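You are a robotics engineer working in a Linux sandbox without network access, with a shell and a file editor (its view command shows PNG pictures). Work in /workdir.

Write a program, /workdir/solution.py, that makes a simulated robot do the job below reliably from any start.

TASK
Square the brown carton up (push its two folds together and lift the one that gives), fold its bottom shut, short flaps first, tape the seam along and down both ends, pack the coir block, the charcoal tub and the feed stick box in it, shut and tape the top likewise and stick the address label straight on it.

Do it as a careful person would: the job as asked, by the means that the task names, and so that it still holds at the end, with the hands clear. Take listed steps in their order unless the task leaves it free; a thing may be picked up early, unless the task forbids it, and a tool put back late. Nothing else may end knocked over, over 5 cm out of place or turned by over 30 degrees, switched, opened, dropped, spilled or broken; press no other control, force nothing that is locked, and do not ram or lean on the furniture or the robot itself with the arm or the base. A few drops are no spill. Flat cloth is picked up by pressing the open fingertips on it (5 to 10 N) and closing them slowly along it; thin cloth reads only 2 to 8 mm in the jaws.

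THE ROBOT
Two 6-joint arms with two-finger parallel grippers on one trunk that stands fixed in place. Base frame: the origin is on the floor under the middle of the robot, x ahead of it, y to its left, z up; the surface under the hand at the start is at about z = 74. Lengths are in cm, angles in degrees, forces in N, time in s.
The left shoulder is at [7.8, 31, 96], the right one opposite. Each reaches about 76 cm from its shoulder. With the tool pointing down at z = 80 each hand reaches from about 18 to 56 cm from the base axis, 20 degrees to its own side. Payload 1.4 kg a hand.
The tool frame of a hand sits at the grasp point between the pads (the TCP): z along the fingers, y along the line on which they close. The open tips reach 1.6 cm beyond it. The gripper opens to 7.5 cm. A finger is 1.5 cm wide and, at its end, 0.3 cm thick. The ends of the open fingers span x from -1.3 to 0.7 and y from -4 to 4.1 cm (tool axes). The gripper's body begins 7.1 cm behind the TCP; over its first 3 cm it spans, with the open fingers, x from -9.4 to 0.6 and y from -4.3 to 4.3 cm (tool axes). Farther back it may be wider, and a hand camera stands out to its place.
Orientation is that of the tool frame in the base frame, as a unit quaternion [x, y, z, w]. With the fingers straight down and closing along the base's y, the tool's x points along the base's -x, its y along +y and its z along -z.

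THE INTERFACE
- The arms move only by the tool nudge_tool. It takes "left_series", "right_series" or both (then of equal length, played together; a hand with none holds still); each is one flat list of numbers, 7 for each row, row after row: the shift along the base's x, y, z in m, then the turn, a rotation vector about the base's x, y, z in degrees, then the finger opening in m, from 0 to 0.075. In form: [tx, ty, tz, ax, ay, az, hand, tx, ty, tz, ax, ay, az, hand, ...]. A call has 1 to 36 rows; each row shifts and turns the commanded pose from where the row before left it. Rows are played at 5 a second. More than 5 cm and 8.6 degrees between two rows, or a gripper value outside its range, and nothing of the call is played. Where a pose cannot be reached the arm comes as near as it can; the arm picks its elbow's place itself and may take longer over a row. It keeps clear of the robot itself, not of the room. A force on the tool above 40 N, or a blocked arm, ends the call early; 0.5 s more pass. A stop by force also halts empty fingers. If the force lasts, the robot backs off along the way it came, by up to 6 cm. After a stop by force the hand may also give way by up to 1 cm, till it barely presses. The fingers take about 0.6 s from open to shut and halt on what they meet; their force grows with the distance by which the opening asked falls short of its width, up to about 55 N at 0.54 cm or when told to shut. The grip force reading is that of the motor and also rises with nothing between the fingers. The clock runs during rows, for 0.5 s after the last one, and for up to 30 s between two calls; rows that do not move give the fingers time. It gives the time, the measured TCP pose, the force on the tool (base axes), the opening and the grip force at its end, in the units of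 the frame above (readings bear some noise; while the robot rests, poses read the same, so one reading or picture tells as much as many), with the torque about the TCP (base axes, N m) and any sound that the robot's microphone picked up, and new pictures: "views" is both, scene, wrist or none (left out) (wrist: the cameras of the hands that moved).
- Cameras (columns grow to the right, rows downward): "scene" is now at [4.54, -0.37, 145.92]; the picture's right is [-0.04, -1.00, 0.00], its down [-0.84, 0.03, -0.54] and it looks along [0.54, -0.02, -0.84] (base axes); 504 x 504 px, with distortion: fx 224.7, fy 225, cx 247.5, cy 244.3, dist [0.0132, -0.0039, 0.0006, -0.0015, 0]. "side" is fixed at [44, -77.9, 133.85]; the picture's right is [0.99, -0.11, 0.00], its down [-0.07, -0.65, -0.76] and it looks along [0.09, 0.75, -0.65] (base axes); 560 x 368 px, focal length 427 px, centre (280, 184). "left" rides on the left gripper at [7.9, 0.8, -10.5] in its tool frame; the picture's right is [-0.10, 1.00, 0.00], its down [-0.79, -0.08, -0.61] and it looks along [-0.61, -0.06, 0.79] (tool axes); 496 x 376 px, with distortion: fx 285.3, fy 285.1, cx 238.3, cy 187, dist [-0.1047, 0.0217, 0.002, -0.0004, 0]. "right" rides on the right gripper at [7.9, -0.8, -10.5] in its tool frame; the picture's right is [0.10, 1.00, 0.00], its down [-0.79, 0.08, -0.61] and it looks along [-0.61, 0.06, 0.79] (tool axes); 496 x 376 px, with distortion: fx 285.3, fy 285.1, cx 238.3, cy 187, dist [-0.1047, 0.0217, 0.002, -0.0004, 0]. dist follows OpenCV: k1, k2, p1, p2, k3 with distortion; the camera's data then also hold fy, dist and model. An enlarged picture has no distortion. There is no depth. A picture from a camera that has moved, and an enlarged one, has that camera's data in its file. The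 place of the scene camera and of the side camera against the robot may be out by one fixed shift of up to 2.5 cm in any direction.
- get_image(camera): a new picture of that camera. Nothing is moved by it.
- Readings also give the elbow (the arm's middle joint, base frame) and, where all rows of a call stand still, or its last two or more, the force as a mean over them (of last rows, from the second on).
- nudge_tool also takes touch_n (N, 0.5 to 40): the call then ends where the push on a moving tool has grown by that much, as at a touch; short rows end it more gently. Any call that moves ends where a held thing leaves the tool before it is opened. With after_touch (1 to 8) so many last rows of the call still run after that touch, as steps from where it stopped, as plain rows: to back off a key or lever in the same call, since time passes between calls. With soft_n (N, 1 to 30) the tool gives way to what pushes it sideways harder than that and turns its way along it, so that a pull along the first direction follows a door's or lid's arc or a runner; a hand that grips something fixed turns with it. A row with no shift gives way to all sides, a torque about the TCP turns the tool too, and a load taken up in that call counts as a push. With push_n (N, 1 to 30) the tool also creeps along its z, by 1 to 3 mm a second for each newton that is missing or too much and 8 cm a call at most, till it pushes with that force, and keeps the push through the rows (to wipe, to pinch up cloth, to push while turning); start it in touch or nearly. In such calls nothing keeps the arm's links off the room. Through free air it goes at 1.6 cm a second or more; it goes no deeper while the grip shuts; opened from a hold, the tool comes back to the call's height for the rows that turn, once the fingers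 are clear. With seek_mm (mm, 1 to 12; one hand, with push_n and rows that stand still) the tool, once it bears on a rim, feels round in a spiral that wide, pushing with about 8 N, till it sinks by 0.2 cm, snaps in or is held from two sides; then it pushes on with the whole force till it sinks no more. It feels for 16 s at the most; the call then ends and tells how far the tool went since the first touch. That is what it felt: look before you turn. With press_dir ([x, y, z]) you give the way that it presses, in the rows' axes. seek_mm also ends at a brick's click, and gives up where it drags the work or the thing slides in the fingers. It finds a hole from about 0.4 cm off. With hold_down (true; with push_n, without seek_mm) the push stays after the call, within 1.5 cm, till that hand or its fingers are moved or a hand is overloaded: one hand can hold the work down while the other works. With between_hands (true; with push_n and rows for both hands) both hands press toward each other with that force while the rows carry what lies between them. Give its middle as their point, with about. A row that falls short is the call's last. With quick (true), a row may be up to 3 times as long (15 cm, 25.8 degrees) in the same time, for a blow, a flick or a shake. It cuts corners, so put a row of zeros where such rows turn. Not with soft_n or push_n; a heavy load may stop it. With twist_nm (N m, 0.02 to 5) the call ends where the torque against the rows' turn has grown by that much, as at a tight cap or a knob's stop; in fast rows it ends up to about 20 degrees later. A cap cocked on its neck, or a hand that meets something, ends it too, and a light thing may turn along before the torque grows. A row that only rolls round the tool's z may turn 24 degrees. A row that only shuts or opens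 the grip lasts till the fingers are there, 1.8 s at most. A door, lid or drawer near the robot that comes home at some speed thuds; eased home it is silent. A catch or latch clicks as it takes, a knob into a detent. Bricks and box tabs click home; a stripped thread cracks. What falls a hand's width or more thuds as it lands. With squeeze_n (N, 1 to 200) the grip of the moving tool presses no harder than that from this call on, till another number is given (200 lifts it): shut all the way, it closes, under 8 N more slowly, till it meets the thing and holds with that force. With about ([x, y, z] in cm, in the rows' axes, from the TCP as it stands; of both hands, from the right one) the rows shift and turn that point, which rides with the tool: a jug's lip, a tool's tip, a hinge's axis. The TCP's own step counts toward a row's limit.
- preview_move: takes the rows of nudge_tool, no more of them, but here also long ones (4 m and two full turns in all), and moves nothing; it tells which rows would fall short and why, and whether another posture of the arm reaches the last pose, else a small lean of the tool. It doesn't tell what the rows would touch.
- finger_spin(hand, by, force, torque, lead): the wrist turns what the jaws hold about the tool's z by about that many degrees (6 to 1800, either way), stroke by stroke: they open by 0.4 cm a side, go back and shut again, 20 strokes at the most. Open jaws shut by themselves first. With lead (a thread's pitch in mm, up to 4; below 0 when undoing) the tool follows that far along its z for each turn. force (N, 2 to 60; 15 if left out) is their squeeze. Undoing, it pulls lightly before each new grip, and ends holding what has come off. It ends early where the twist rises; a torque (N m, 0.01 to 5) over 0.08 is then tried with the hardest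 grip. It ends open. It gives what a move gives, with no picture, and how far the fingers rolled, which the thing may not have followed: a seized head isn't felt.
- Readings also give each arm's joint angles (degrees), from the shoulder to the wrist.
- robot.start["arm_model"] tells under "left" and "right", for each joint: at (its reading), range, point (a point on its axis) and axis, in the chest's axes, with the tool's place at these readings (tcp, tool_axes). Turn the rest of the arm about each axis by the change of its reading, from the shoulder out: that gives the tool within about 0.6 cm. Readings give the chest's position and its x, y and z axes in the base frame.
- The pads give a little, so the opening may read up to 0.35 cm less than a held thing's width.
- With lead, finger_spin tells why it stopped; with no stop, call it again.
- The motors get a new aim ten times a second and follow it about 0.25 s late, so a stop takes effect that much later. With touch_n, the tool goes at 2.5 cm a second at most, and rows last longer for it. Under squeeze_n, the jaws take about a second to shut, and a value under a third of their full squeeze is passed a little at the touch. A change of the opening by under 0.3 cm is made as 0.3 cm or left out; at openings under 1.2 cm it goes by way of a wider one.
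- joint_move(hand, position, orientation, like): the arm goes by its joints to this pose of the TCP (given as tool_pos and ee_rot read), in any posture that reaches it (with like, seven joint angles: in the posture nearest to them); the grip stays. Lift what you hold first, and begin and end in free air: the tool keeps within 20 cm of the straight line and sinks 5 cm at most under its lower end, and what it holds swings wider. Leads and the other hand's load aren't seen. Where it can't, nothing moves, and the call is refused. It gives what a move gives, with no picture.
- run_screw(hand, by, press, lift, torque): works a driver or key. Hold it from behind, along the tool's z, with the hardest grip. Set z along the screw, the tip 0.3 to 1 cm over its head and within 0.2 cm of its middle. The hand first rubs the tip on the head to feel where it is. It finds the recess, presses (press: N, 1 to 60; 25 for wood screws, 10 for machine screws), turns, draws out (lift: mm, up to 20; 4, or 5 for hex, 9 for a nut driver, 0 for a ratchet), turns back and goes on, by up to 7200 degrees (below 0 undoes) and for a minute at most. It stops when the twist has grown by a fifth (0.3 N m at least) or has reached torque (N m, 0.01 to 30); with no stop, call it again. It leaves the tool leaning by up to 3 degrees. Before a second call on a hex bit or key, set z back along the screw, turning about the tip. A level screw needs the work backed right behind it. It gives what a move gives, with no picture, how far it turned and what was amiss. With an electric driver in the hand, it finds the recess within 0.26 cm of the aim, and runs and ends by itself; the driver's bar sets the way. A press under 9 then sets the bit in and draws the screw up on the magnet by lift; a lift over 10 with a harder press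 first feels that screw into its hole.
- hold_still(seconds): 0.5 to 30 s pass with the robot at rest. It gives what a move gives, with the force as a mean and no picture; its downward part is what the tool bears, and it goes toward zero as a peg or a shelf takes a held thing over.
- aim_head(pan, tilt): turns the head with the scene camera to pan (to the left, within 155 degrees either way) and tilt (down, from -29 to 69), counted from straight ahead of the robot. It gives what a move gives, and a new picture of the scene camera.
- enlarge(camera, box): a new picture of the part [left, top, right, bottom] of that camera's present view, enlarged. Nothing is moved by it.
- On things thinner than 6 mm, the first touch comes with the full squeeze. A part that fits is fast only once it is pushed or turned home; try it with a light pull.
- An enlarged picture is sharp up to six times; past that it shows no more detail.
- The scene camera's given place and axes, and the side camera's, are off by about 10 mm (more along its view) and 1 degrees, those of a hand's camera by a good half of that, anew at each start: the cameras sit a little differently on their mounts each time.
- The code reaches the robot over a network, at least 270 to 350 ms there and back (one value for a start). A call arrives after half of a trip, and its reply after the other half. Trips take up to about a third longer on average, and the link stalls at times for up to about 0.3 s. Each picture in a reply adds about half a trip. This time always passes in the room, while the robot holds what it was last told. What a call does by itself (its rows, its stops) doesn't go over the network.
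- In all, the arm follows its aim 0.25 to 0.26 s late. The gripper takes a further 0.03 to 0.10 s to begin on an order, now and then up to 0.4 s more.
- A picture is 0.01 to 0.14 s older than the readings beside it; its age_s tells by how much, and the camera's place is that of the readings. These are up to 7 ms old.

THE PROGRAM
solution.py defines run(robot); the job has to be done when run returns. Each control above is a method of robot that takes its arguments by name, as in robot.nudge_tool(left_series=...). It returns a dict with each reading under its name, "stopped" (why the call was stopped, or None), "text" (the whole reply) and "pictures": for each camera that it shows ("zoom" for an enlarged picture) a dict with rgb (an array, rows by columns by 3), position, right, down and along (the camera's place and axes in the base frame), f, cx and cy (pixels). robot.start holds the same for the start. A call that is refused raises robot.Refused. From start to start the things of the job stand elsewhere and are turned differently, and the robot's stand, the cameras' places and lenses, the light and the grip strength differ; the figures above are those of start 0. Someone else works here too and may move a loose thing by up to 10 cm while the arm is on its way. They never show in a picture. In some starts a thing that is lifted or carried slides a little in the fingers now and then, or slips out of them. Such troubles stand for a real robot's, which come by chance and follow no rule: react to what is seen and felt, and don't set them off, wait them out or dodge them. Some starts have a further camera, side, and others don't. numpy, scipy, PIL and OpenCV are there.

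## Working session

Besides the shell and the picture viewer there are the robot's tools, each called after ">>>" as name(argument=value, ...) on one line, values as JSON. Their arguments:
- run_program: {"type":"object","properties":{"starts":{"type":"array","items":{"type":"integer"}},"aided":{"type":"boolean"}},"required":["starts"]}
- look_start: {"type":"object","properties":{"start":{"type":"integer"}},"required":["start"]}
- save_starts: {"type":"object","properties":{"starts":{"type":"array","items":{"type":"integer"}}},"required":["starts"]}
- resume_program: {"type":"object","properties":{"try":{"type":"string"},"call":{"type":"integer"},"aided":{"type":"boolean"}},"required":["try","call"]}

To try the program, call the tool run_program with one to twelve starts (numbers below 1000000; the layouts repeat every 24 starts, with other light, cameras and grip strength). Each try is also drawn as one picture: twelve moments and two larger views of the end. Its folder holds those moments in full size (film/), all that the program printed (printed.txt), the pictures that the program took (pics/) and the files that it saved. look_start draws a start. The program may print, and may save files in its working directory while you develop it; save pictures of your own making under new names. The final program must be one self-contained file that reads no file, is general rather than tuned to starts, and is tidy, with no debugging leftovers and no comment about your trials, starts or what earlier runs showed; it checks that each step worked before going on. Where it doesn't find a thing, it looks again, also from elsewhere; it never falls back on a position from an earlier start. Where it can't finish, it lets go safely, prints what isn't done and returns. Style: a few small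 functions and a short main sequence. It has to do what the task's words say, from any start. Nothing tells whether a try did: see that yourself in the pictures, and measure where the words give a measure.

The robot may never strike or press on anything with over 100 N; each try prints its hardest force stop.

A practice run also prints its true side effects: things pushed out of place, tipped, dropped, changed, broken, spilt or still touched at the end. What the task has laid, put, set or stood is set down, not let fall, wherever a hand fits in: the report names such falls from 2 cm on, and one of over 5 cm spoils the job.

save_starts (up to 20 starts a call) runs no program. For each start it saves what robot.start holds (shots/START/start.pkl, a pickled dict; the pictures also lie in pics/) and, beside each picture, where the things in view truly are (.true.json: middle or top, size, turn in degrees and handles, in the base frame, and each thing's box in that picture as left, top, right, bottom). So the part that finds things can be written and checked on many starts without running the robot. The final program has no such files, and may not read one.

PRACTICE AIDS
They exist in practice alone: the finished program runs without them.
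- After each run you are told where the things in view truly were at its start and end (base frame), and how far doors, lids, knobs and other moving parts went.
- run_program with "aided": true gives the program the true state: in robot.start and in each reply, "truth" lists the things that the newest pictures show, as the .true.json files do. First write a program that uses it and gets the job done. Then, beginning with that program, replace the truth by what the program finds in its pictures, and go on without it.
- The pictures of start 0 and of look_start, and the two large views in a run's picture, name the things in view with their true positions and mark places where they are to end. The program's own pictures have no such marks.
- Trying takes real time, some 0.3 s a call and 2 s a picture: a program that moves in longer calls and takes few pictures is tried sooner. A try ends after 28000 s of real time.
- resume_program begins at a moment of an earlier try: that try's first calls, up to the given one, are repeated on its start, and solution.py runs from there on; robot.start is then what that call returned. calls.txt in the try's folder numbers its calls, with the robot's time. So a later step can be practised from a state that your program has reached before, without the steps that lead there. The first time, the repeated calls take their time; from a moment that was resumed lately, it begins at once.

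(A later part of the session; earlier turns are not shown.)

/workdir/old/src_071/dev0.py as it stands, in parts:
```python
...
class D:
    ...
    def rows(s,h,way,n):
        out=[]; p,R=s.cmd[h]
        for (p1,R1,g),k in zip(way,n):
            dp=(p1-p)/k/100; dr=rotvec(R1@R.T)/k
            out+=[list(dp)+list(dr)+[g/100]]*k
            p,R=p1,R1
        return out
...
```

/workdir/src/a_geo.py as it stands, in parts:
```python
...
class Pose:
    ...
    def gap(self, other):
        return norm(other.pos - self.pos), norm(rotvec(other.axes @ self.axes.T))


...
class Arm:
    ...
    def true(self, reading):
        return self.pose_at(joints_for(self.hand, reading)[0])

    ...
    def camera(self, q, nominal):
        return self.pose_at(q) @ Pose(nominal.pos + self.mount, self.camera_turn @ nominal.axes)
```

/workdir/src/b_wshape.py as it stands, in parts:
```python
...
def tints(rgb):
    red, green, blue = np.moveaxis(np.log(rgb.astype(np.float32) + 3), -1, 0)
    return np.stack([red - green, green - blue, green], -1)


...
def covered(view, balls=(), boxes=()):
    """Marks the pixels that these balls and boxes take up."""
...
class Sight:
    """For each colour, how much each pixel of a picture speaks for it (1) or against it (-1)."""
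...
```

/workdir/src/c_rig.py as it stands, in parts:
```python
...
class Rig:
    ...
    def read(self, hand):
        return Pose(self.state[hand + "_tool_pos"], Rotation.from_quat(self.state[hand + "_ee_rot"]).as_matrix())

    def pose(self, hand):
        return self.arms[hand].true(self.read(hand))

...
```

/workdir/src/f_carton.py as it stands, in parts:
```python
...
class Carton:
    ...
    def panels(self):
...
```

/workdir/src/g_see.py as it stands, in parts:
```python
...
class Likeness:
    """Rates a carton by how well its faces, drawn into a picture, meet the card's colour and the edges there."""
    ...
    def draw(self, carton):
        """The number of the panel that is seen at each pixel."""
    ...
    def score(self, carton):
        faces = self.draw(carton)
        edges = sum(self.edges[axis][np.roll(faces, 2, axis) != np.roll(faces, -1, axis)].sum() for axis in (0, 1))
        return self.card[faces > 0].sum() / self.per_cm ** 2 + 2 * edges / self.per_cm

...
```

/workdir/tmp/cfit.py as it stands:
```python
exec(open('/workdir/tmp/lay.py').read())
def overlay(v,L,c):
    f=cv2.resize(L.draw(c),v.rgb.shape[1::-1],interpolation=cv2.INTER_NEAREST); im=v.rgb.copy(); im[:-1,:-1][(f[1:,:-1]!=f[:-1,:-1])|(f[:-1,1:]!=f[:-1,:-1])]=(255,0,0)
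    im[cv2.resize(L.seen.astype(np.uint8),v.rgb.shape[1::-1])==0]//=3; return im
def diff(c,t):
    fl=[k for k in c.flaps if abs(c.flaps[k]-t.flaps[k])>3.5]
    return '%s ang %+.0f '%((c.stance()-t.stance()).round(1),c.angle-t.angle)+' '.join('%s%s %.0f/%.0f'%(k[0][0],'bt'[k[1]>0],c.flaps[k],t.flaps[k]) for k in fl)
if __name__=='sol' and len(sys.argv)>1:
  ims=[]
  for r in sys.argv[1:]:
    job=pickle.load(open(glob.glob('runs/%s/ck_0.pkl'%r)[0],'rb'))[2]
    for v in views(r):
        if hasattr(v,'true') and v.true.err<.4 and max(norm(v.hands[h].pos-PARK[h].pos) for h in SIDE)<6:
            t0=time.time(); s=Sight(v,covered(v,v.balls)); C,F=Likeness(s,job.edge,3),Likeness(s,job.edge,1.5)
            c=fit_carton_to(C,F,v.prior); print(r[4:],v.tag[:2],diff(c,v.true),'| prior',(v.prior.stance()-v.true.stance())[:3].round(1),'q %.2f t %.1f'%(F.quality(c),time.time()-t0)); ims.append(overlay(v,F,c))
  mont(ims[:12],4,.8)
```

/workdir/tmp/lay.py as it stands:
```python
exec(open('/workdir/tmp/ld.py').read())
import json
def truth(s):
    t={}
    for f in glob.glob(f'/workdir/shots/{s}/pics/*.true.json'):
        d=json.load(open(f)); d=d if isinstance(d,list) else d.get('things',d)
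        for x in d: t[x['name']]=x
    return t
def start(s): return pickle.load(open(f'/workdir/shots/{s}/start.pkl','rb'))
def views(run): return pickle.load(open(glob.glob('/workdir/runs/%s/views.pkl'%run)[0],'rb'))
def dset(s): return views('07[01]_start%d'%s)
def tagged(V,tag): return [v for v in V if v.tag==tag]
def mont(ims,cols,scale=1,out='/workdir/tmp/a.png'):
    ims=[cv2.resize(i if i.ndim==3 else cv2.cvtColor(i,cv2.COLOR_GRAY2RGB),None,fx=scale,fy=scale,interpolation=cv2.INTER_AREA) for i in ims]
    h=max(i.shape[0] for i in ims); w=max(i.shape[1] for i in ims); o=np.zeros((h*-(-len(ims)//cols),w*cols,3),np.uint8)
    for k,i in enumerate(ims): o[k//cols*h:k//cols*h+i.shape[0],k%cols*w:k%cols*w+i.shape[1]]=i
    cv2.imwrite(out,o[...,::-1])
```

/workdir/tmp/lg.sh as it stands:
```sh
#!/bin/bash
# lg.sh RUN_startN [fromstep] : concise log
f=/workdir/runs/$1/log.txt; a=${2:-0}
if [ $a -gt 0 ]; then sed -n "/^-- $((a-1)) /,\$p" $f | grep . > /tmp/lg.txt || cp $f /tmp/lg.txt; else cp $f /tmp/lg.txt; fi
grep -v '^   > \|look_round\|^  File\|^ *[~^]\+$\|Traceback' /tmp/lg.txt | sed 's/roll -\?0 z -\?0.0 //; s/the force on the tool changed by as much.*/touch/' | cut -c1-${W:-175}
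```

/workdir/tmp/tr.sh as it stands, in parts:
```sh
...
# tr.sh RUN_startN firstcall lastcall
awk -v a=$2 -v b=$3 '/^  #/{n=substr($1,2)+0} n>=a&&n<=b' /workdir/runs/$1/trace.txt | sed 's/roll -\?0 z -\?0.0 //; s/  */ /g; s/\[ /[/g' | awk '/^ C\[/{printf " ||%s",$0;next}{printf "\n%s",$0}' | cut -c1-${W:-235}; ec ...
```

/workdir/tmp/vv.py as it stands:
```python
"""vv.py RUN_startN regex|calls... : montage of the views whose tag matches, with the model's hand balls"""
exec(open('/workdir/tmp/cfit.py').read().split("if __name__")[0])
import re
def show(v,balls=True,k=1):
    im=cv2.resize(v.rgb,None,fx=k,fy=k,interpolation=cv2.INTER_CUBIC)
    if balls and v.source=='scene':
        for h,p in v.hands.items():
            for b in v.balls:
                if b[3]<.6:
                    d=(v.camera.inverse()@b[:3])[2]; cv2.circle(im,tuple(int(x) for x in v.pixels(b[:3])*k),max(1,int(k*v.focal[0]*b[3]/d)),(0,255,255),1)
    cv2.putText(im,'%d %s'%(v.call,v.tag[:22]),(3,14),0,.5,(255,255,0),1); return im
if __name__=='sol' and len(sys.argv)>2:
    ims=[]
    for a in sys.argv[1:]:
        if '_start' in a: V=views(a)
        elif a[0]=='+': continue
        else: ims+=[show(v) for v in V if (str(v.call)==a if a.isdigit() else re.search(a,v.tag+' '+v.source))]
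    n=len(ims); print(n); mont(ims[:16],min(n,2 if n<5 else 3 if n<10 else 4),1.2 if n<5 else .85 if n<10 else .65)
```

```bash
cd /workdir; for s in 3 4 5; do echo == $s; tmp/lg.sh 073_start$s 6 | sed 's/ [a-z][bt]=[-0-9]*//g' | grep -v '^    [a-z_]*[ (:].*(.*)$\|^    saw.*SEARCHEDx' | cut -c1-130 | head -28; done
```

```text
== 3
-- 5 fold the bottom's long flaps done, call 169, t 556, real 576
    confirm:1069  tape g P(39.0,-63.1,74.0;35) err [ 0.2 -0.2] 0
    saw C[ 41.4 -21.2  21.9  90. ] ang 89 q0.90  err [-0.1  0.1  0.1  0. ] ang -1 fb 82/90 bb 31/90 lb 82/90 rb 83/90
    locate:1049  tape g P(39.1,-63.2,74.0;34) err [ 0.3 -0.1] -1
    saw C[ 44.5 -22.1  37.   90. ] ang 90 q0.88  err [ 0.1  0.1 -0.2 -0.1] ang +0 rb 83/90
-- 6 tape the bottom done, call 211, t 692, real 771
    saw C[ 49.2 -18.5  27.  180. ] ang 90 q0.94  err [0.  0.  0.4 0.2] ang +0 
    saw C[ 42.4 -19.4  33.5 270. ] ang 93 q0.80 SEARCHED err [-2.   1.   1.5  0.1] ang +3 rt 9/0
-- 7 turn the carton upright done, call 239, t 791, real 895
    confirm:1069  coir b P(38.4,15.2,74.0;-4) err [-0.2 -0. ] 0
    locate:1049  coir b P(38.2,12.1,74.0;120) err [0.2 0. ] 0
    confirm:1069  coir b P(37.7,12.4,74.0;120) err [-0.3  0.3] 0
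  !! #256 take_good:1925  ['stopped in row 4 (right hand): the held thing left the tool; the commanded pose is now the measured on
    saw C[ 41.2 -19.7  35.1 270. ] ang 93 q0.82  err [-1.9  0.9  1.3  0.1] ang +3 rt 11/0
-- 8 pack the coir block done, call 268, t 885, real 968
    confirm:1069  feed s P(48.0,13.0,74.0;86) err [-0.1 -0.1] -0
  !! #273 take_good:1925  ['stopped in row 3 (left hand): the held thing left the tool; the commanded pose is now the measured one
    locate:1049  feed s P(48.9,13.1,74.0;84) err [-0. -0.] 0
   no take the feed stick box P(48.9,13.1,74.0;84) [-3.38 -3.35]
   no take the feed stick box P(48.9,13.1,74.0;-96) [-15.63 -15.96]
Trouble: found no way to take the feed stick box.
    saw C[ 41.3 -19.7  34.9 270. ] ang 93 q0.82  err [-1.8  0.9  1.2  0.1] ang +3 rt 11/0
    confirm:1069  feed s P(48.9,13.3,74.0;85) err [-0.   0.2] 1
Trouble: the hand missed the feed stick box.
    saw C[ 41.1 -19.8  35.5 270. ] ang 94 q0.82  err [-1.9  0.9  1.8  0.1] ang +4 rt 11/0
    again P(48.9,13.3,74.0;85) None
    locate:1049  feed s P(51.9,12.3,74.0;98) err [ 0.1 -0.1] 1
Trouble: the feed stick box was not under the hand.
== 4
-- 5 fold the bottom's long flaps done, call 180, t 610, real 623
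    confirm:1069  tape g P(37.4,-63.6,74.0;37) err [-0.2 -0.6] 2
    saw C[ 42.1 -26.4  34.4  90. ] ang 90 q0.93  err [-0.1 -0.2  0.3  0.1] ang +0 bb 10/90 lb 82/90
    locate:1049  tape g P(37.3,-63.5,74.0;35) err [-0.2  0. ] -2
    saw C[ 42.8 -26.5  37.2  90. ] ang 90 q0.93  err [-0.1 -0.2  0.1 -0.2] ang +1 lb 82/90
-- 6 tape the bottom done, call 222, t 753, real 855
    saw C[ 49.  -22.5  27.3 180. ] ang 91 q0.95  err [ 0.1 -0.2  0.5 -0.4] ang +0 
    saw C[ 42.1 -24.8  30.1 270. ] ang 90 q0.95  err [-0.5  0.2  0.1 -0.1] ang +0 
-- 7 turn the carton upright done, call 247, t 854, real 958
    confirm:1069  coir b P(41.5,0.0,74.0;-6) err [-0.6  0.2] -2
    locate:1049  coir b P(40.8,-2.2,74.0;142) err [ 0.1 -0. ] 2
    confirm:1069  coir b P(40.6,-2.4,74.0;141) err [-0.1 -0.2] 1
    saw C[ 42.1 -25.2  30.5 270. ] ang 90 q0.95  err [-0.5  0.1  0.5  0. ] ang +1 
-- 8 pack the coir block done, call 279, t 972, real 1078
    confirm:1069  feed s P(37.5,9.5,74.0;101) err [-0.1 -0.1] 1
    locate:1049  feed s P(32.5,0.0,74.0;160) err [-0.1 -0.1] 0
    confirm:1069  feed s P(32.3,0.2,74.0;160) err [-0.3  0.1] 0
Trouble: the hand missed the feed stick box.
    saw C[ 42.  -25.2  30.3 270. ] ang 91 q0.95  err [-0.6  0.1  0.3  0. ] ang +1 
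    again P(32.3,0.2,74.0;160) None
    locate:1049  feed s P(37.4,-7.4,74.0;165) err [ 0.  -0.2] 1
Trouble: the feed stick box was not under the hand.
    saw C[ 42.  -25.1  30.3 270. ] ang 91 q0.95  err [-0.6  0.1  0.2  0. ] ang +1 
    again P(37.4,-7.4,74.0;165) None
    locate:1049  feed s P(37.5,-7.4,74.0;165) err [ 0.1 -0.2] 1
Trouble: the feed stick box was not under the hand.
    saw C[ 42.  -25.2  30.4 270. ] ang 90 q0.94  err [-0.6  0.1  0.3  0. ] ang +0 
    take_good(job, "right", name, pose, grip)
== 5
-- 5 fold the bottom's long flaps done, call 185, t 613, real 616
    confirm:1069  tape g P(38.9,-63.4,74.0;35) err [ 0.1 -0.5] -0
    saw C[ 40.4 -21.   25.4  90. ] ang 88 q0.94  err [-0.1  0.2  0.2 -0. ] ang -0 bb 85/90 lb 83/90
    locate:1049  tape g P(40.0,-62.5,74.0;33) err [-0.1  0.4] -1
    saw C[ 42.4 -23.1  32.2  90. ] ang 89 q0.86  err [-0.   0.2  0.1 -0.1] ang +0 bb 63/90 lb 83/90
-- 6 tape the bottom done, call 225, t 746, real 816
    saw C[ 49.5 -17.8  24.5 180. ] ang 89 q0.93  err [ 0.1  0.2 -0.2 -0.1] ang +0 
    saw C[ 41.5 -19.8  32.2 270. ] ang 93 q0.79 SEARCHED err [-1.7  1.   2.  -0.1] ang +4 rt 11/1
-- 7 turn the carton upright done, call 253, t 842, real 926
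    confirm:1069  coir b P(28.5,10.8,74.0;0) err [-0.1  0.1] -1
    saw C[ 40.5 -20.   32.6 270. ] ang 91 q0.78 SEARCHED err [-1.8  1.   1.3  0.1] ang +3 rt 10/1
-- 8 pack the coir block done, call 273, t 909, real 1004
    confirm:1069  feed s P(33.9,22.1,74.0;-15) err [0.  0.2] -1
    locate:1049  feed s P(25.9,6.1,74.0;120) err [0.1 0.2] 0
    confirm:1069  feed s P(25.6,6.0,74.0;119) err [-0.2  0.1] -1
    saw C[ 39.6 -20.1  34.1 270. ] ang 93 q0.77 SEARCHED err [-1.7  0.9  1.9  0.1] ang +4 rt 11/1
-- 9 pack the feed stick box done, call 303, t 1007, real 1098
    again P(39.5,10.4,74.0;-13) None
    locate:1049  charco P(39.5,10.4,74.0;-4) err [-0.   0.1] 0
Trouble: the charcoal tub was not under the hand.
    saw C[ 39.7 -20.   33.1 270. ] ang 91 q0.79 SEARCHED err [-1.5  1.1  0.9  0.1] ang +3 rt 11/1
    confirm:1069  charco P(41.4,10.4,74.0;-4) err [1.9 0.1] 0
Trouble: the hand missed the charcoal tub.
    saw C[ 39.7 -19.8  32.9 270. ] ang 89 q0.77 SEARCHED err [-1.5  1.3  0.7  0.1] ang +1 rt 10/1
    again P(41.4,10.4,74.0;-4) None
    locate:1049  charco P(40.4,11.8,74.0;-5) err [-0.1  0.1] 0
Trouble: the charcoal tub was not under the hand.
    saw C[ 39.8 -19.9  33.1 270. ] ang 90 q0.79 SEARCHED err [-1.5  1.2  0.9  0.1] ang +1 rt 10/1
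```

```bash
cd /workdir; tmp/lg.sh 073_start7 2 | sed 's/ [a-z]b=[-0-9]*//g' | grep -v '^    [a-z_]*[ (:].*(.*)$' | cut -c1-165 | grep -v 'saw.*q0.9[0-9]  err' | head -70
```

```text
-- 1 lay the tape gun ready done, call 51, t 148, real 153
-- 2 square the carton up done, call 95, t 302, real 303
    saw C[ 50.8 -18.2  29.5  90. ] ang 81 q0.86  no truth
-- 3 stand it bottom up done, call 107, t 338, real 348
    saw C[ 51.  -18.5  27.9  90. ] ang 82 q0.87  no truth
    saw C[ 51.  -18.4  28.8  90. ] ang 82 q0.86  no truth
    saw C[ 46.8 -23.2  31.9  90. ] ang 86 q0.89  err [-0.1  0.  -0.5  0. ] ang +0 
  !! #157 overbend:1648 set_. ['stopped in row 2 (left hand): the held thing left the tool; the commanded pose is now the measured one']
Trouble: a short flap stands too high.
    saw C[ 46.5 -23.1  30.9  90. ] ang 88 q0.89  err [-0.   0.  -1.   0.1] ang +1 
    saw C[ 46.5 -23.1  30.8  90. ] ang 88 q0.87  err [ 0.2 -0.  -1.   0. ] ang +1 
-- 4 fold the bottom's short flaps done, call 183, t 572, real 591
-- 5 fold the bottom's long flaps done, call 212, t 674, real 697
    confirm:1069  tape g P(39.3,-64.9,74.0;37) err [-0.5 -0.1] 2
    saw C[ 45.4 -24.4  27.7  90. ] ang 91 q0.87  err [-0.1  0.1 -0.4  0. ] ang +1 fb 35/90 bb 83/90 lb 82/90 rb 80/90
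    locate:1049  tape g P(39.1,-64.8,74.0;37) err [-0.4  0.3] 0
-- 6 tape the bottom done, call 252, t 805, real 905
    saw C[ 47.7 -22.1  29.  270. ] ang 87 bt=-9 ft=-2 lt=8 rt=5 q0.87  err [-5.6 -0.3 -0.8 89.5] ang +0 
-- 7 turn the carton upright done, call 278, t 902, real 1006
    confirm:1069  coir b P(39.1,-5.2,74.0;1) err [0.  0.2] -1
Trouble: the hand missed the coir block.
    again P(39.1,-5.2,74.0;1) None
    locate:1049  coir b P(33.6,-10.1,74.0;4) err [-0.1  0.1] -0
Trouble: the coir block was not under the hand.
    saw C[ 47.9 -22.4  28.9 270. ] ang 87 bt=-9 ft=-3 lt=6 rt=7 q0.89  err [-5.5 -0.6 -0.9 89.5] ang +0 rt 7/2
    confirm:1069  coir b P(33.6,-10.0,74.0;5) err [-0.1  0.2] 1
    locate:1049  coir b P(35.6,-8.2,74.0;60) err [ 0.2 -0.1] -0
    confirm:1069  coir b P(35.2,-8.2,74.0;59) err [-0.2 -0.1] -1
  !! #322 pack:2015  ["stopped in row 7 (right hand): touch
  !! #324 pack:2017  ['stopped in row 6 (right hand): the force on the tool passed its limit at 44 N (the readings are from after the stop); the commanded pose is no
  !! #325 push_aside:1996  ['stopped in row 6 (right hand): the force on the tool passed its limit at 51 N (the readings are from after the stop); the commanded pose
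  !! #327 push_aside:1998  ["stopped in row 5 (right hand): touch
    saw C[ 48.5 -21.1  26.5 270. ] ang 89 bt=-10 ft=-5 lt=4 rt=6 q0.82  err [-6.  -0.7 -0.  90. ] ang +0 ft -5/17 rt 6/1
-- 8 pack the coir block done, call 331, t 1064, real 1156
    confirm:1069  feed s P(50.8,-0.4,74.0;89) err [0.1 0.1] -2
    locate:1049  feed s P(37.8,-5.8,74.0;161) err [0.3 0.2] 1
    confirm:1069  feed s P(37.7,-5.7,74.0;161) err [0.2 0.3] 1
  !! #351 pack:2015  ["stopped in row 8 (right hand): touch
  !! #353 pack:2017  ['stopped in row 8 (right hand): the force on the tool passed its limit at 42 N (the readings are from after the stop); the commanded pose is no
    saw C[ 50.  -21.1  10.6 270. ] ang 89 bt=15 ft=-2 lt=6 rt=6 q0.80 SEARCHED no truth
-- 9 pack the feed stick box done, call 360, t 1145, real 1269
    confirm:1069  charco P(41.0,3.0,74.0;-17) err [0.1 0.7] 0
  !! #369 pack:2015  ["stopped in row 7 (right hand): touch
  !! #371 pack:2017  ['stopped in row 7 (right hand): the force on the tool passed its limit at 47 N (the readings are from after the stop); the commanded pose is no
  !! #372 pack:2020  ['stopped in row 4 (right hand): the force on the tool passed its limit at 41 N (the readings are from after the stop); the commanded pose is no
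    saw C[ 49.8 -20.3   9.6 270. ] ang 90 bt=13 ft=-2 lt=7 rt=5 q0.84  no truth
-- 10 pack the charcoal tub done, call 375, t 1194, real 1326
    saw C[ 47.  -22.5  27.9 270. ] ang 90 bt=8 lt=6 rt=6 q0.81  err [-5.2 -0.6 -2.  92.6] ang +0 ft -1/17
  !! #393 push_flaps:1620  ['stopped in row 23 (right hand): the force on the tool passed its limit at 43 N (the readings are from after the stop); the commanded pos
  !! #394 push_flaps:1620  ['stopped in row 4 (right hand): the force on the tool passed its limit at 51 N (the readings are from after the stop); the commanded pose
    saw C[ 48.  -23.5  29.4 270. ] ang 83 bt=36 lt=-4 rt=12 q0.87  no truth
Trouble: a short flap stands too high.
    saw C[ 48.  -23.2  27.8 270. ] ang 87 bt=33 lt=-4 rt=12 q0.87  no truth
  !! #402 push_flaps:1620  ['stopped in row 23 (right hand): the force on the tool passed its limit at 42 N (the readings are from after the stop); the commanded pos
  !! #403 push_flaps:1620  ['stopped in row 4 (right hand): the force on the tool passed its limit at 54 N (the readings are from after the stop); the commanded pose
    saw C[ 47.8 -22.6  29.6 270. ] ang 88 bt=32 lt=-4 rt=12 q0.89 SEARCHED no truth
Trouble: a short flap stands too high.
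    saw C[ 48.1 -22.8  30.  270. ] ang 84 bt=32 lt=-4 rt=12 q0.87  no truth
   no push a flap in (array([ 0.2,  0.4, -0.9]), array([-0.8, -0.5, -0.4])) [-0.55  0.62  2.04  2.35  2.    0.83]
   no push a flap in (array([ 0.2,  0.6, -0.8]), array([-0.8, -0.4, -0.5])) [-0.86 -0.42  1.49  2.83  1.52  0.16]
Trouble: found no way to push a flap in.
    saw C[ 48.1 -22.7  29.3 270. ] ang 84 bt=33 lt=-4 rt=12 q0.87  no truth
    push_flaps(job, SHORT, end)
    turns[hand] = space.best(tool_turns(72, 12), rooms, "push a flap in", lambda axes: 1 + axes[2, 2], 1.5, -0.2)
    o=_best(options,rooms,what,*a,**k)
sol.Failed: found no way to push a flap in
```

```bash
cd /workdir; cat > tmp/t.py <<'EOF'
exec(open('/workdir/tmp/cfit.py').read().split("if __name__")[0])
ims=[]
for s,pick in ((3,'7'),(7,'7'),(4,'6'),(5,'6'),(3,'6'),(2,'5')):
    V=[v for v in views('073_start%d'%s) if hasattr(v,'fit') and v.tag.split()[0]==pick]; job=ck('073_start%d'%s,0)
    v=V[0] if (s,pick) in((4,'6'),(3,'6')) else V[-1]
    F=Likeness(Sight(v,covered(v,v.balls)),job.edge,1.5); ims.append(overlay(v,F,v.fit)); print(s,v.call,F.score(v.fit),F.score(v.true),v.true.err)
mont(ims,3,.95)
EOF
python tmp/t.py
```

```text
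3 238 570.1196229951099 567.3320087066693 0.0357724991410322
7 277 556.1040183253372 549.3914077720378 0.11836070016831712
4 191 330.93902294344025 306.2855537420932 0.08310205564343676
5 225 583.4233969012085 562.1893689726558 0.06212869263863752
3 180 426.03655395721063 420.1673140148064 0.08064000985726238
2 169 553.6086802538771 754.8219117000782 0.054277187154042394
```

View /workdir/tmp/a.png

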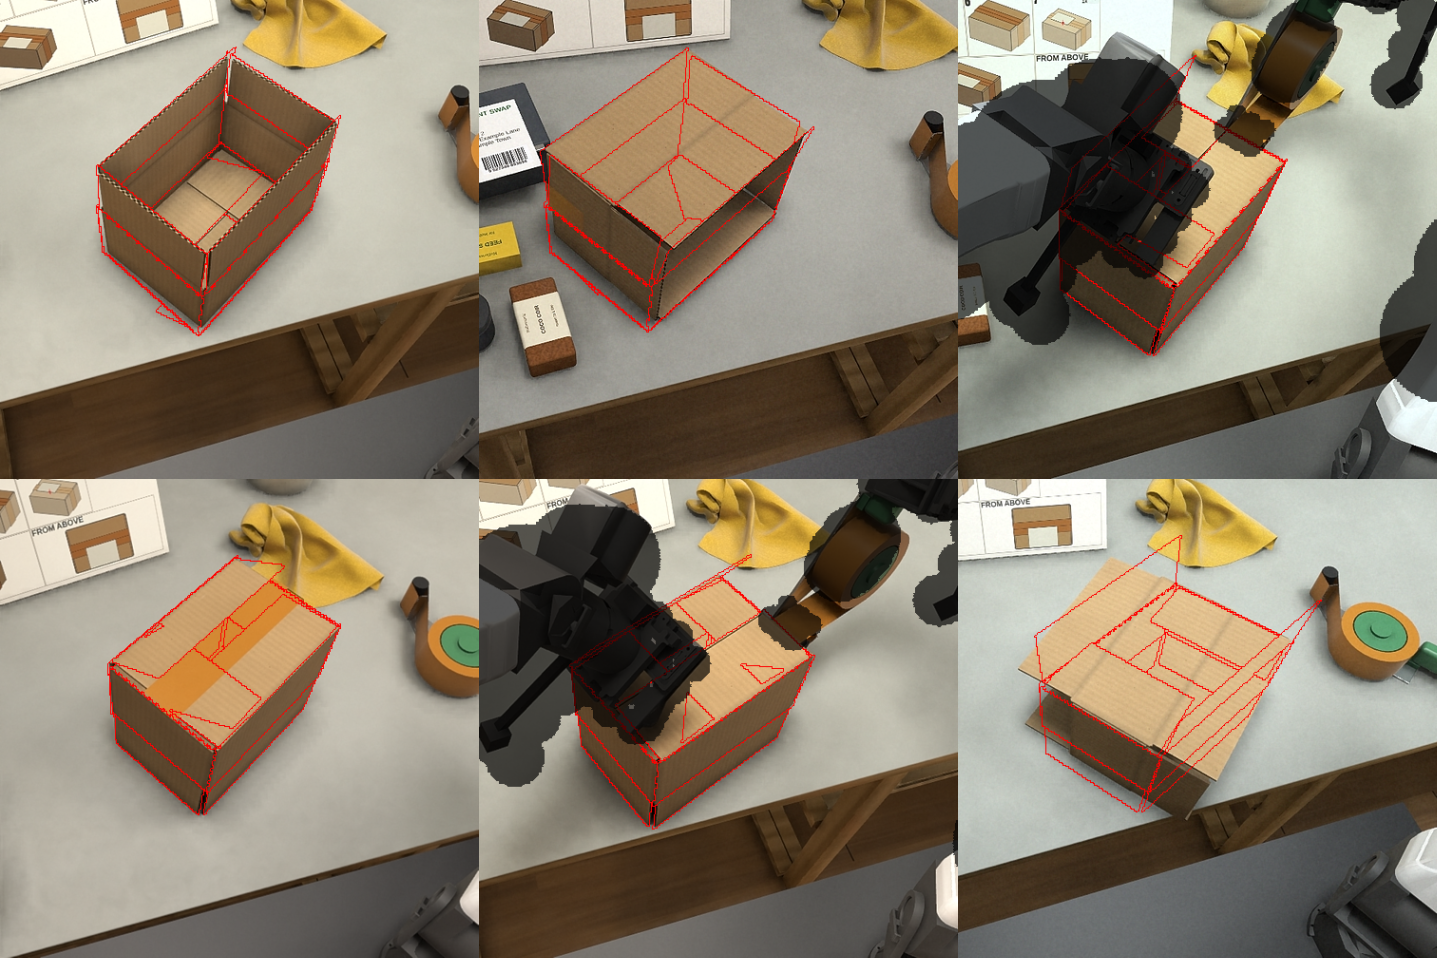

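```bash
cd /workdir; cat > tmp/t.py <<'EOF'
exec(open('/workdir/tmp/cfit.py').read().split("if __name__")[0])
for r in ['073_start%d'%s for s in (0,1,2,3,4,5,7)]:
    job=ck(r,0); rows=[]
    for v in views(r):
        if hasattr(v,'fit') and v.true.err<.3 and v.fit.pose.gap(v.true.pose)[0]<.8 and v.fit.pose.gap(v.true.pose)[1]<4:
            F=Likeness(Sight(v,covered(v,v.balls)),job.edge,1.5); f=F.draw(v.true); b=cv2.resize(tints(v.rgb)[...,2]-v.grey[2],f.shape[::-1],interpolation=cv2.INTER_AREA)
            for k,(name,(p,_)) in enumerate(v.true.panels().items()):
                m=(cv2.erode(np.uint8(f==k+1),np.ones((5,5)))>0)&F.seen
                if m.sum()>150:
                    n=p.axes[:,2]; s=np.sign(n@(v.camera.pos-p.pos)); rows.append((s*n[2],s,np.median(b[m])))
    R=np.array(rows); o=''
    for s in (1,-1):
        for lo,hi in ((-1,.2),(.2,.5),(.5,.7),(.7,.9),(.9,1.1)):
            m=(R[:,0]>lo)&(R[:,0]<=hi)&(R[:,1]==s)
            o+=' %5.2f..%5.2f'%tuple(np.percentile(R[m,2],[5,95])) if m.any() else ' '*13
        o+=' |'
    print(r[-1],o)
EOF
python tmp/t.py
```

```text
0  -1.13..-0.85 -0.53..-0.53 -0.29..-0.24 -0.29..-0.16 -1.51..-0.08 | -2.33..-0.59                           -1.34..-1.34 -1.29..-0.87 |
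1  -1.07..-1.01              -0.61..-0.54 -0.37..-0.31 -0.19..-0.10 | -1.25..-1.25              -1.31..-1.31 -1.31..-1.31 -1.31..-1.12 |
2  -1.06..-0.89 -0.57..-0.57              -0.29..-0.16 -0.16..-0.09 | -1.69..-0.56                           -1.49..-1.49 -1.34..-1.32 |
3  -0.97..-0.84 -0.42..-0.42 -0.25..-0.25 -0.19..-0.10 -0.57..-0.07 | -1.97..-0.55                                        -0.80..-0.80 |
4  -1.15..-0.77 -0.62..-0.59 -0.28..-0.21 -0.25..-0.10 -0.24..-0.05 | -2.25..-0.50                           -1.42..-1.42 -1.27..-0.69 |
5  -0.99..-0.77 -0.52..-0.52 -0.32..-0.22 -0.27..-0.16 -0.45..-0.08 | -2.17..-0.48                           -1.07..-1.07 -0.65..-0.63 |
7  -0.97..-0.64 -0.61..-0.32 -0.39..-0.27 -0.31..-0.18 -0.45..-0.10 | -1.82..-0.54                           -1.09..-1.09 -0.92..-0.70 |
```

```bash
cd /workdir; grep -h "take_good\|set_down\|let_go" -A1 runs/073_start3/trace.txt | sed 's/C\[.*|/|/; s/  */ /g' | grep -v '^ C\[\|^--' | cut -c1-150 | head -48; python tmp/vv.py 073_start0 '^10 confirm' 073_start4 '^9 confirm' 073_start5 '^10 confirm'
```

```text
 #240 t805 take_good:1918 trav. L tip[38.3 15. 81.5] lag[-0.2 -0.3 -0.2] F[-1. -0. 1.] w7.21
 #242 t808 take_good:1920 L tip[38.5 14.9 75.7] lag[ 0.1 -0.3 0. ] F[ 0. -0. 2.] w7.21
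 #243 t810 take_good:1921 set_. L tip[38.5 14.9 75.6] lag[ 0.1 -0.3 -0. ] F[-1. 0. 1.] w5.18
 #244 t812 take_good:1925 L tip[38.4 15. 81.4] lag[-0. -0.2 -0.3] F[ 0. -0. -3.] w5.18
 | coir in hand [-0. -0.2 1.8]
 #245 t816 set_down:1935 trav. L tip[37.8 11.8 81.5] lag[ 0.1 -0.2 -0.2] F[-4. 2. -2.] w5.18
 | coir in hand [ 0.2 -0.4 1.9]
 #246 t818 set_down:1936 L tip[37.7 11.8 75.7] lag[-0. -0.2 -0.1] F[-1. 1. -0.] w5.18
 | coir in hand [ 0.1 -0.4 1.9]
 #247 t820 let_go:1929 set_. L tip[37.7 11.8 75.7] lag[-0. -0.2 -0.1] F[-1. 0. -0.] w7.17
 | coir in hand [ 0.1 -0.4 1.8]
 #248 t821 set_down:1939 L tip[37.6 11.8 81.4] lag[-0.1 -0.2 -0.3] F[ 0. 0. -1.] w7.17
 #249 t826 set_down:1940 park. L tip[24. 41.7 97.3] lag[ 0.2 -0.3 -0.1] F[2. 1. 1.] w7.17
 #252 t838 take_good:1918 trav. R tip[36.7 14.9 82. ] lag[0.1 0.1 0.2] F[-4. -4. -0.] w7.21
 #254 t841 take_good:1920 R tip[36.3 15. 75.9] lag[ 0.1 -0.1 0.1] F[1. 0. 0.] w7.21
 #255 t844 take_good:1921 set_. R tip[36.3 15. 75.9] lag[ 0.2 -0. 0.1] F[-1. -2. 1.] w5.18
 #256 t846 take_good:1925 R tip[36.4 15.1 81.8] lag[0. 0. 0.] F[4. 3. 0.] w3.71
 | coir in hand [ 0.4 -0.9 -4.2]
 !! #256 take_good:1925 ['stopped in row 4 (right hand): the held thing left the tool; the commanded pose is now the measured one']
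 > pack the coir block 0 room 0.7 0s
 #260 t864 let_go:1929 set_. R tip[ 41.4 -16.2 77. ] lag[-0.1 0.1 -0.2] F[-0. 0. 0.] w6.12
 | coir in hand [ 29.1 -13.5 -2. ]
 #269 t893 take_good:1918 trav. L tip[49. 12.8 81.2] lag[-0. -0.2 0.1] F[-5. 1. 1.] w6.79
 #271 t896 take_good:1920 L tip[48.5 13. 75.3] lag[-0. 0. 0.1] F[-2. 1. 2.] w6.79
 #272 t898 take_good:1921 set_. L tip[48.5 12.9 75.2] lag[ 0. -0. 0.] F[-0. 1. 1.] w5.28
 #273 t900 take_good:1925 L tip[48.6 12.9 79.1] lag[0. 0. 0.] F[ 3. -1. -1.] w3.39
 | feed in hand [ 0.2 -0.9 -2.5]
 !! #273 take_good:1925 ['stopped in row 3 (left hand): the held thing left the tool; the commanded pose is now the measured one']
 #274 t903 set_down:1935 trav. L tip[42.1 10.3 81.1] lag[-0.1 -0. -0.1] F[ 4. -2. -2.] w0.00
 | feed in hand [-0.9 -7.9 -4.4]
 #275 t906 set_down:1936 L tip[43.7 10.8 77.1] lag[1.4 0.5 1.1] F[2. 1. 8.] w0.00
 | feed in hand [-0.6 -6.1 -0.8]
 #276 t908 let_go:1929 set_. L tip[42.5 10.4 76.2] lag[0.2 0.1 0.2] F[ 2. -1. 1.] w6.79
 | feed in hand [-0.8 -7.5 0.4]
 #277 t909 set_down:1939 L tip[42.3 10.4 81.2] lag[0.1 0.1 0. ] F[ 0. 1. -1.] w6.79
 #278 t914 set_down:1940 park. L tip[23.8 42.1 97.3] lag[-0. 0.1 -0.1] F[2. 0. 1.] w6.79
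 #283 t928 take_good:1918 trav. L tip[49.2 13. 81.2] lag[-0.2 -0. -0. ] F[-3. 1. 1.] w6.79
 #285 t931 take_good:1920 L tip[50.4 12. 76.1] lag[ 1. -1.2 1. ] F[-4. -3. 12.] w6.83
 #286 t937 take_good:1921 set_. L tip[50.5 11.5 76.3] lag[ 1.1 -1.7 1.1] F[-3. -4. 10.] w2.31
 #287 t939 let_go:1929 set_. L tip[49. 11.7 75.7] lag[-0.4 -1.5 0.5] F[-8. -4. 11.] w6.83
 #293 t963 take_good:1918 trav. L tip[49.3 13.2 81.2] lag[-0.1 -0. -0. ] F[-1. 1. 1.] w6.83
 take_good(job, hand, name, pose, grip)
 ~~~~~~~~~^^^^^^^^^^^^^^^^^^^^^^^^^^^^^
 File "solution.py", line 1919, in take_good
 pose = confirm(job, hand, name) @ pose
11
```

View /workdir/tmp/a.png

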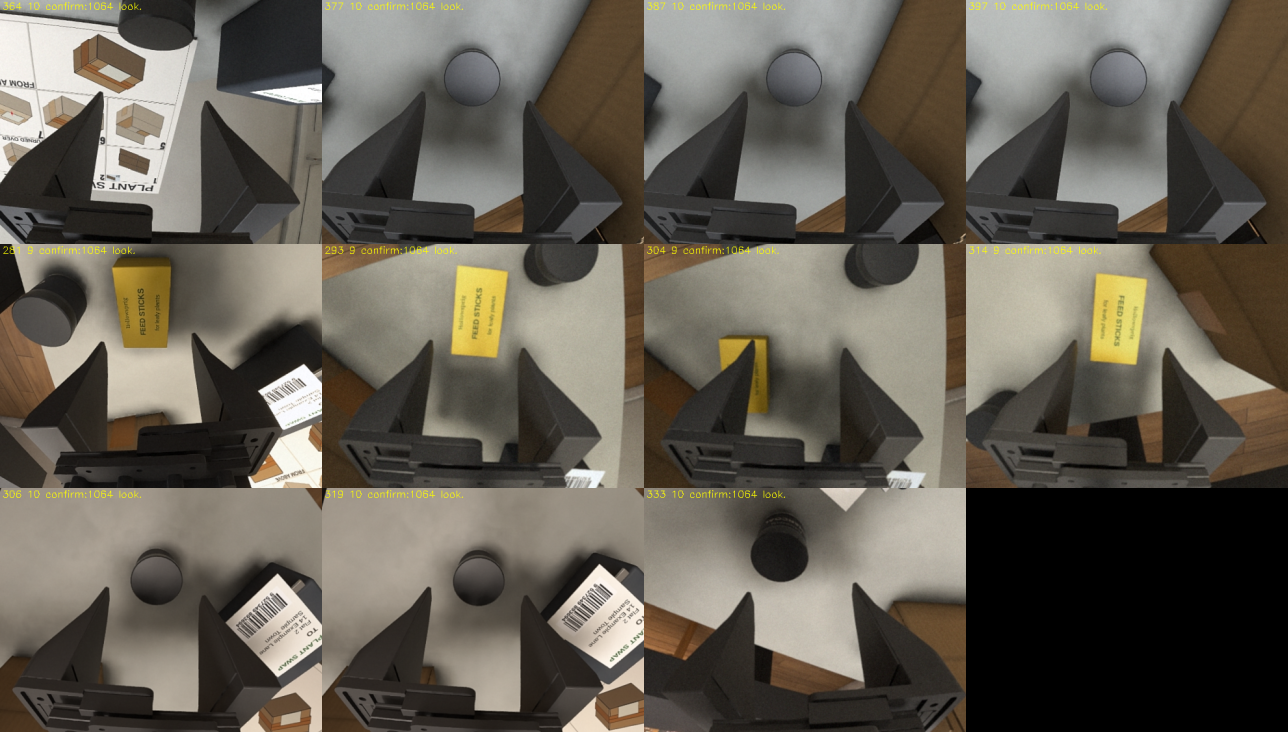

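```bash
cd /workdir; f(){ grep -h -A1 "walk:" runs/$1/trace.txt | grep -v '^--' | sed 's/roll -\?0 z -\?0.0 //; s/ [a-z][bt]=[-0-9]*//g; s/  */ /g; s/\[ /[/g; s/ w0.00//g' | awk '/^ C\[/{printf " ||%s",$0;next}{printf "\n%s",$0}' | grep -v trav | cut -c1-200 | tail -$2; echo; }; f 073_start7 12; f 073_start0 7; f 073_start4 12 | grep -v ':152[56]\|:151[89]'; grep "clamp the" runs/073_start[047]/log.txt | cut -c14-
```

```text
 #269 t877 walk:1517 clam. L tip[41.3 -13.3 83.7] lag[0. -0.1 0. ] F[-3. 4. 1.] R tip[51.7 -34. 83.5] lag[0.1 -0. -0.2] F[3. -3. -3.] || C[49.2 -22.2 26.9 179.9] ang 90
 #270 t880 walk:1518 clam. L tip[41.4 -13.5 83.9] lag[-1.2 1.6 -3.1] F[-8. 13. -0.] R tip[51.8 -33.4 83.4] lag[2.1 -2.2 -0.7] F[4. -11. -1.] || C[49.5 -22.1 25.1 180.1] roll 1 z 0.1 ang 90
 #271 t884 walk:1520 clam. L tip[33. -20.4 88.4] lag[-1.9 0.5 -1.4] F[-5. 9. 1.] R tip[44.3 -39.8 87.1] lag[2.4 -2.8 -1.5] F[3. -8. -0.] || C[43. -27.6 29.7 180. ] roll 1 z 0.0 ang 90
 #272 t888 walk:1520 clam. L tip[42.4 -15.1 85.5] lag[-2.3 0.1 0.3] F[-7. 11. 5.] R tip[54.8 -33.8 83.2] lag[2.8 -2.8 -1.1] F[2. -10. -0.] || C[53. -22. 31.2 180.1] ang 90
 #273 t890 walk:1521 clam. L tip[42.8 -14.3 83.5] lag[-0.1 -0.2 0. ] F[3. -4. -4.] R tip[54.6 -34.5 83.2] lag[0.1 -0.2 -0.4] F[-3. 1. 0.] || C[53.3 -21.6 29.9 180.1] ang 90
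 #274 t892 walk:1522 clam. L tip[41.7 -12.2 83.4] lag[0. -0.1 -0.1] F[2. -1. -2.] R tip[55.8 -36.4 83.3] lag[-0. 0. -0.2] F[-0. 1. -0.] || C[53.3 -21.6 29.9 180.1] ang 90
 #379 t1215 walk:1517 clam. L tip[47.8 -9.2 79.3] lag[-0.1 -0. 0.1] F[-2. 2. 2.] R tip[51.7 -32.4 78.5] lag[-0. -0.6 -0.7] F[4. -2. -3.] || C[55.6 -20. 9.9 177.8] ang 90
 #380 t1217 walk:1518 clam. L tip[47.8 -9.8 79.5] lag[0. 0.7 -0.7] F[1. 11. -0.] R tip[51.3 -31.4 78.6] lag[1.4 -2.6 -1.2] F[-2. -11. 2.] || C[55.6 -19.5 9.2 177.9] ang 90
 #381 t1220 walk:1520 clam. L tip[44.5 -12.7 79.5] lag[-0.3 0.5 -1.3] F[-1. 9. -3.] R tip[52.1 -33.3 78.6] lag[1.4 -2.4 -1.4] F[2. -7. 3.] || C[54. -20.8 20.5 177.6] roll 0 z 0.1 ang 90
 #382 t1222 walk:1520 clam. L tip[41.7 -15.5 79.6] lag[-0.6 0.4 -1.8] F[-1. 6. -3.] R tip[52.5 -34.7 78.6] lag[1.3 -2.1 -1.3] F[7. -11. 2.] || C[52.3 -22. 29.5 177.5] roll 0 z 0.1 ang 90
 #383 t1224 walk:1521 clam. L tip[41.3 -15.3 79.3] lag[-0. -0.1 0. ] F[1. 0. 1.] R tip[52.7 -35.5 78.6] lag[-0.1 -0.4 -0.6] F[-4. 4. 2.] || C[52.3 -22. 29.6 177.5] roll -0 z 0.1 ang 90
 #384 t1226 walk:1522 clam. L tip[40.1 -13.1 79.1] lag[-0. -0. -0.1] F[2. -2. -2.] R tip[53.9 -37.7 78.7] lag[-0.2 -0.4 -0.5] F[-4. 4. 1.] || C[52.3 -22. 29.6 177.5] roll -0 z 0.1 ang 90

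 #300 t992 walk:1517 clam. L tip[41.2 -10.9 83.7] lag[0.2 -0.1 0.1] F[-2. 4. 1.] R tip[50.6 -31.8 83.5] lag[-0.2 -0.2 -0.2] F[3. -3. -2.] || C[49.1 -20. 25.6 180. ] ang 87
 #301 t994 walk:1518 clam. L tip[41.2 -11.2 84. ] lag[0.2 1.2 -2.6] F[-8. 16. 0.] R tip[50.9 -31.2 83.5] lag[1.3 -1.5 -0.6] F[5. -13. 2.] || C[49.3 -20. 26.3 180. ] ang 87
 #302 t1000 walk:1520 clam. L tip[28.5 -18.5 88.3] lag[-0.9 0.1 -1.9] F[-6. 11. 2.] R tip[40. -37.8 86.7] lag[2. -2.2 -1.7] F[3. -9. -2.] || C[35.7 -27.2 32.2 213.4] roll 4 z 0.0 ang 87
 #303 t1004 walk:1520 clam. L tip[37.4 -12.7 84.3] lag[0. 0. 0.] F[-0. 0. -2.] R tip[48.6 -32.6 86.4] lag[0. 0. 0.] F[2. -4. 0.] || C[41.7 -23.5 27.8 254.8] roll 0 z -0.1 ang 88
 !! #303 walk:1520 clam. ['stopped in row 15 (right hand): the force on the tool passed its limit at 46 N (the readings are from after the stop); the commanded pose is now the measured one']
 #304 t1006 walk:1521 clam. L tip[38.2 -12. 83.1] lag[-0.1 -0. -0.1] F[-2. 4. 1.] R tip[49.7 -31.7 83.8] lag[-0.1 0.1 0.6] F[-4. -2. 5.] || C[41.4 -23.3 28.8 270.1] roll 3 z -0.4 ang 88
 #305 t1007 walk:1522 clam. L tip[37.2 -10. 83.7] lag[0.1 -0.2 0.5] F[1. -2. -3.] R tip[50.6 -33.5 83.4] lag[-0.4 0.6 0.2] F[-5. 3. 2.] || C[41.5 -23.2 28.3 270. ] roll 0 z -0.4 ang 88

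 #226 t772 walk:1517 clam. L tip[32.9 -19.9 89.8] lag[0.1 0. -0.1] F[-0. 2. 1.] R tip[46.7 -38.4 89.7] lag[-0.1 -0.1 -0.2] F[2. -4. -2.] || C[43. -26.3 37.2 89.9] roll 0 z -0.1 ang 90
 #228 t779 walk:1520 clam. L tip[31.6 -18.2 95.1] lag[-0.4 0.4 -1.9] F[-5. 10. 1.] R tip[41.1 -38.3 94. ] lag[2.3 -2.9 -1.5] F[2. -7. -3.] || C[37.7 -27.3 26.3 125.7] roll 3 z 0.2 ang 90
 #229 t784 walk:1520 clam. L tip[46.8 -11.1 86.2] lag[-0.6 0.5 -2. ] F[-7. 12. 1.] R tip[57.1 -30.7 85.8] lag[2.7 -2.9 -0.7] F[4. -11. 3.] || C[48.9 -22.6 28.4 180. ] roll 1 z 0.0 ang 90
 #230 t787 walk:1521 clam. L tip[47.2 -10.4 85.6] lag[0.1 -0.1 -0.2] F[-2. 2. 0.] R tip[57. -31.5 85.6] lag[0.1 -0.2 -0.2] F[-2. 1. -1.] || C[48.9 -22.3 26.7 180. ] ang 90
 #231 t788 walk:1522 clam. L tip[46.2 -8.2 85.4] lag[0.1 -0.1 -0.4] F[1. -2. 1.] R tip[58. -33.6 85.7] lag[0.1 -0.1 -0.1] F[-7. 2. -0.] || C[48.9 -22.3 26.7 180. ] ang 90
 #239 t823 walk:1517 clam. L tip[41. -14.1 83.7] lag[0.1 -0.1 0. ] F[-2. 3. 1.] R tip[51.4 -34.5 83.5] lag[0. -0.1 -0.2] F[2. -3. -2.] || C[49. -22.6 27.1 180. ] ang 90
 #241 t832 walk:1520 clam. L tip[28.8 -20.4 87.9] lag[-1.1 1. -3.1] F[-5. 6. -1.] R tip[39.9 -39.7 87.2] lag[2.3 -2.2 -1.8] F[2. -7. -0.] || C[35.2 -29.5 31.4 224.2] roll -1 z 0.0 ang 90
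 #242 t836 walk:1520 clam. L tip[38.6 -14.6 83.4] lag[-1.3 1.2 -3.2] F[-7. 11. 1.] R tip[49.8 -33.8 82.8] lag[2.1 -2.2 -1.5] F[1. -8. 1.] || C[42.6 -25.1 31.3 267.3] ang 90
 #243 t838 walk:1521 clam. L tip[38.6 -14.3 83.2] lag[0.1 -0.1 -0.1] F[1. -1. -0.] R tip[49.9 -34.3 83. ] lag[-0. -0.2 -0.3] F[-4. 2. 0.] || C[42.7 -25.1 30. 270.1] ang 90
 #244 t840 walk:1522 clam. L tip[37.3 -12.2 83. ] lag[0. -0.1 -0.3] F[2. -3. -2.] R tip[51.3 -36.4 83.1] lag[0.1 -0.1 -0.1] F[-6. 5. 0.] || C[42.7 -25.1 30. 270.1] ang 90

t0/log.txt:   > clamp the carton (array([ 0. , -1. , -0.3]), array([-0. ,  0.3, -1. ])) room 2.3 0s
t0/log.txt:   > clamp the carton (array([ 0.8,  0.5, -0.4]), array([-0. ,  0.7,  0.7])) room 1.5 0s
t0/log.txt:   > clamp the carton (array([ 0. , -1. , -0.3]), array([-0.4,  0.2, -0.9])) room 3.4 0s
t0/log.txt:   > clamp the carton (array([ 0.8,  0.5, -0.4]), array([-0.7,  0.5, -0.5])) room 2.4 0s
t0/log.txt:   > clamp the carton (array([ 0. , -1. , -0.3]), array([-0.4,  0.2, -0.9])) room 2.1 0s
t0/log.txt:   > clamp the carton (array([ 0.6,  0.5, -0.6]), array([-0.8,  0.6, -0.2])) room 2.6 0s
t0/log.txt:   > clamp the carton (array([ 0. , -0.9, -0.5]), array([1., 0., 0.])) room 3.2 0s
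t0/log.txt:   > clamp the carton (array([ 0.8,  0.3, -0.6]), array([0.1, 0.8, 0.6])) room 2.2 0s
t0/log.txt:   > clamp the carton (array([ 0. , -1. , -0.3]), array([ 0.7,  0.2, -0.7])) room 1.8 0s
t0/log.txt:   > clamp the carton (array([ 0.8,  0.5, -0.2]), array([-0.3,  0.7,  0.6])) room 2.0 0s
t4/log.txt:   > clamp the carton (array([ 0. , -1. , -0.3]), array([-1., -0.,  0.])) room 3.5 0s
t4/log.txt:   > clamp the carton (array([ 0.8,  0.5, -0.4]), array([-0.7,  0.5, -0.5])) room 2.3 0s
t4/log.txt:   > clamp the carton (array([ 0. , -1. , -0.3]), array([ 0.9,  0.1, -0.4])) room 2.3 0s
t4/log.txt:   > clamp the carton (array([ 0.8,  0.3, -0.6]), array([0.1, 0.8, 0.6])) room 2.5 0s
t4/log.txt:   > clamp the carton (array([ 0. , -0.9, -0.5]), array([1., 0., 0.])) room 2.2 0s
t4/log.txt:   > clamp the carton (array([ 0.8,  0.5, -0.4]), array([0.2, 0.4, 0.9])) room 1.5 0s
t7/log.txt:   > clamp the carton (array([ 0. , -1. , -0.3]), array([1., 0., 0.])) room 4.0 0s
t7/log.txt:   > clamp the carton (array([ 0.8,  0.5, -0.4]), array([-0.7,  0.5, -0.5])) room 2.3 0s
t7/log.txt:   > clamp the carton (array([ 0. , -1. , -0.3]), array([1., 0., 0.])) room 3.1 0s
t7/log.txt:   > clamp the carton (array([ 0.8,  0.3, -0.6]), array([0.3, 0.6, 0.8])) room 2.6 0s
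t7/log.txt:   > clamp the carton (array([ 0. , -0.9, -0.5]), array([-0.7,  0.4, -0.6])) room 2.1 0s
t7/log.txt:   > clamp the carton (array([ 0.9,  0.3, -0.3]), array([-0.2,  1. ,  0.1])) room 1.6 0s
t7/log.txt:   > clamp the carton (array([ 0. , -1. , -0.3]), array([-1., -0.,  0.])) room 2.0 0s
t7/log.txt:   > clamp the carton (array([ 0.8,  0.5, -0.4]), array([-0.6,  0.8, -0.2])) room 1.9 0s
```

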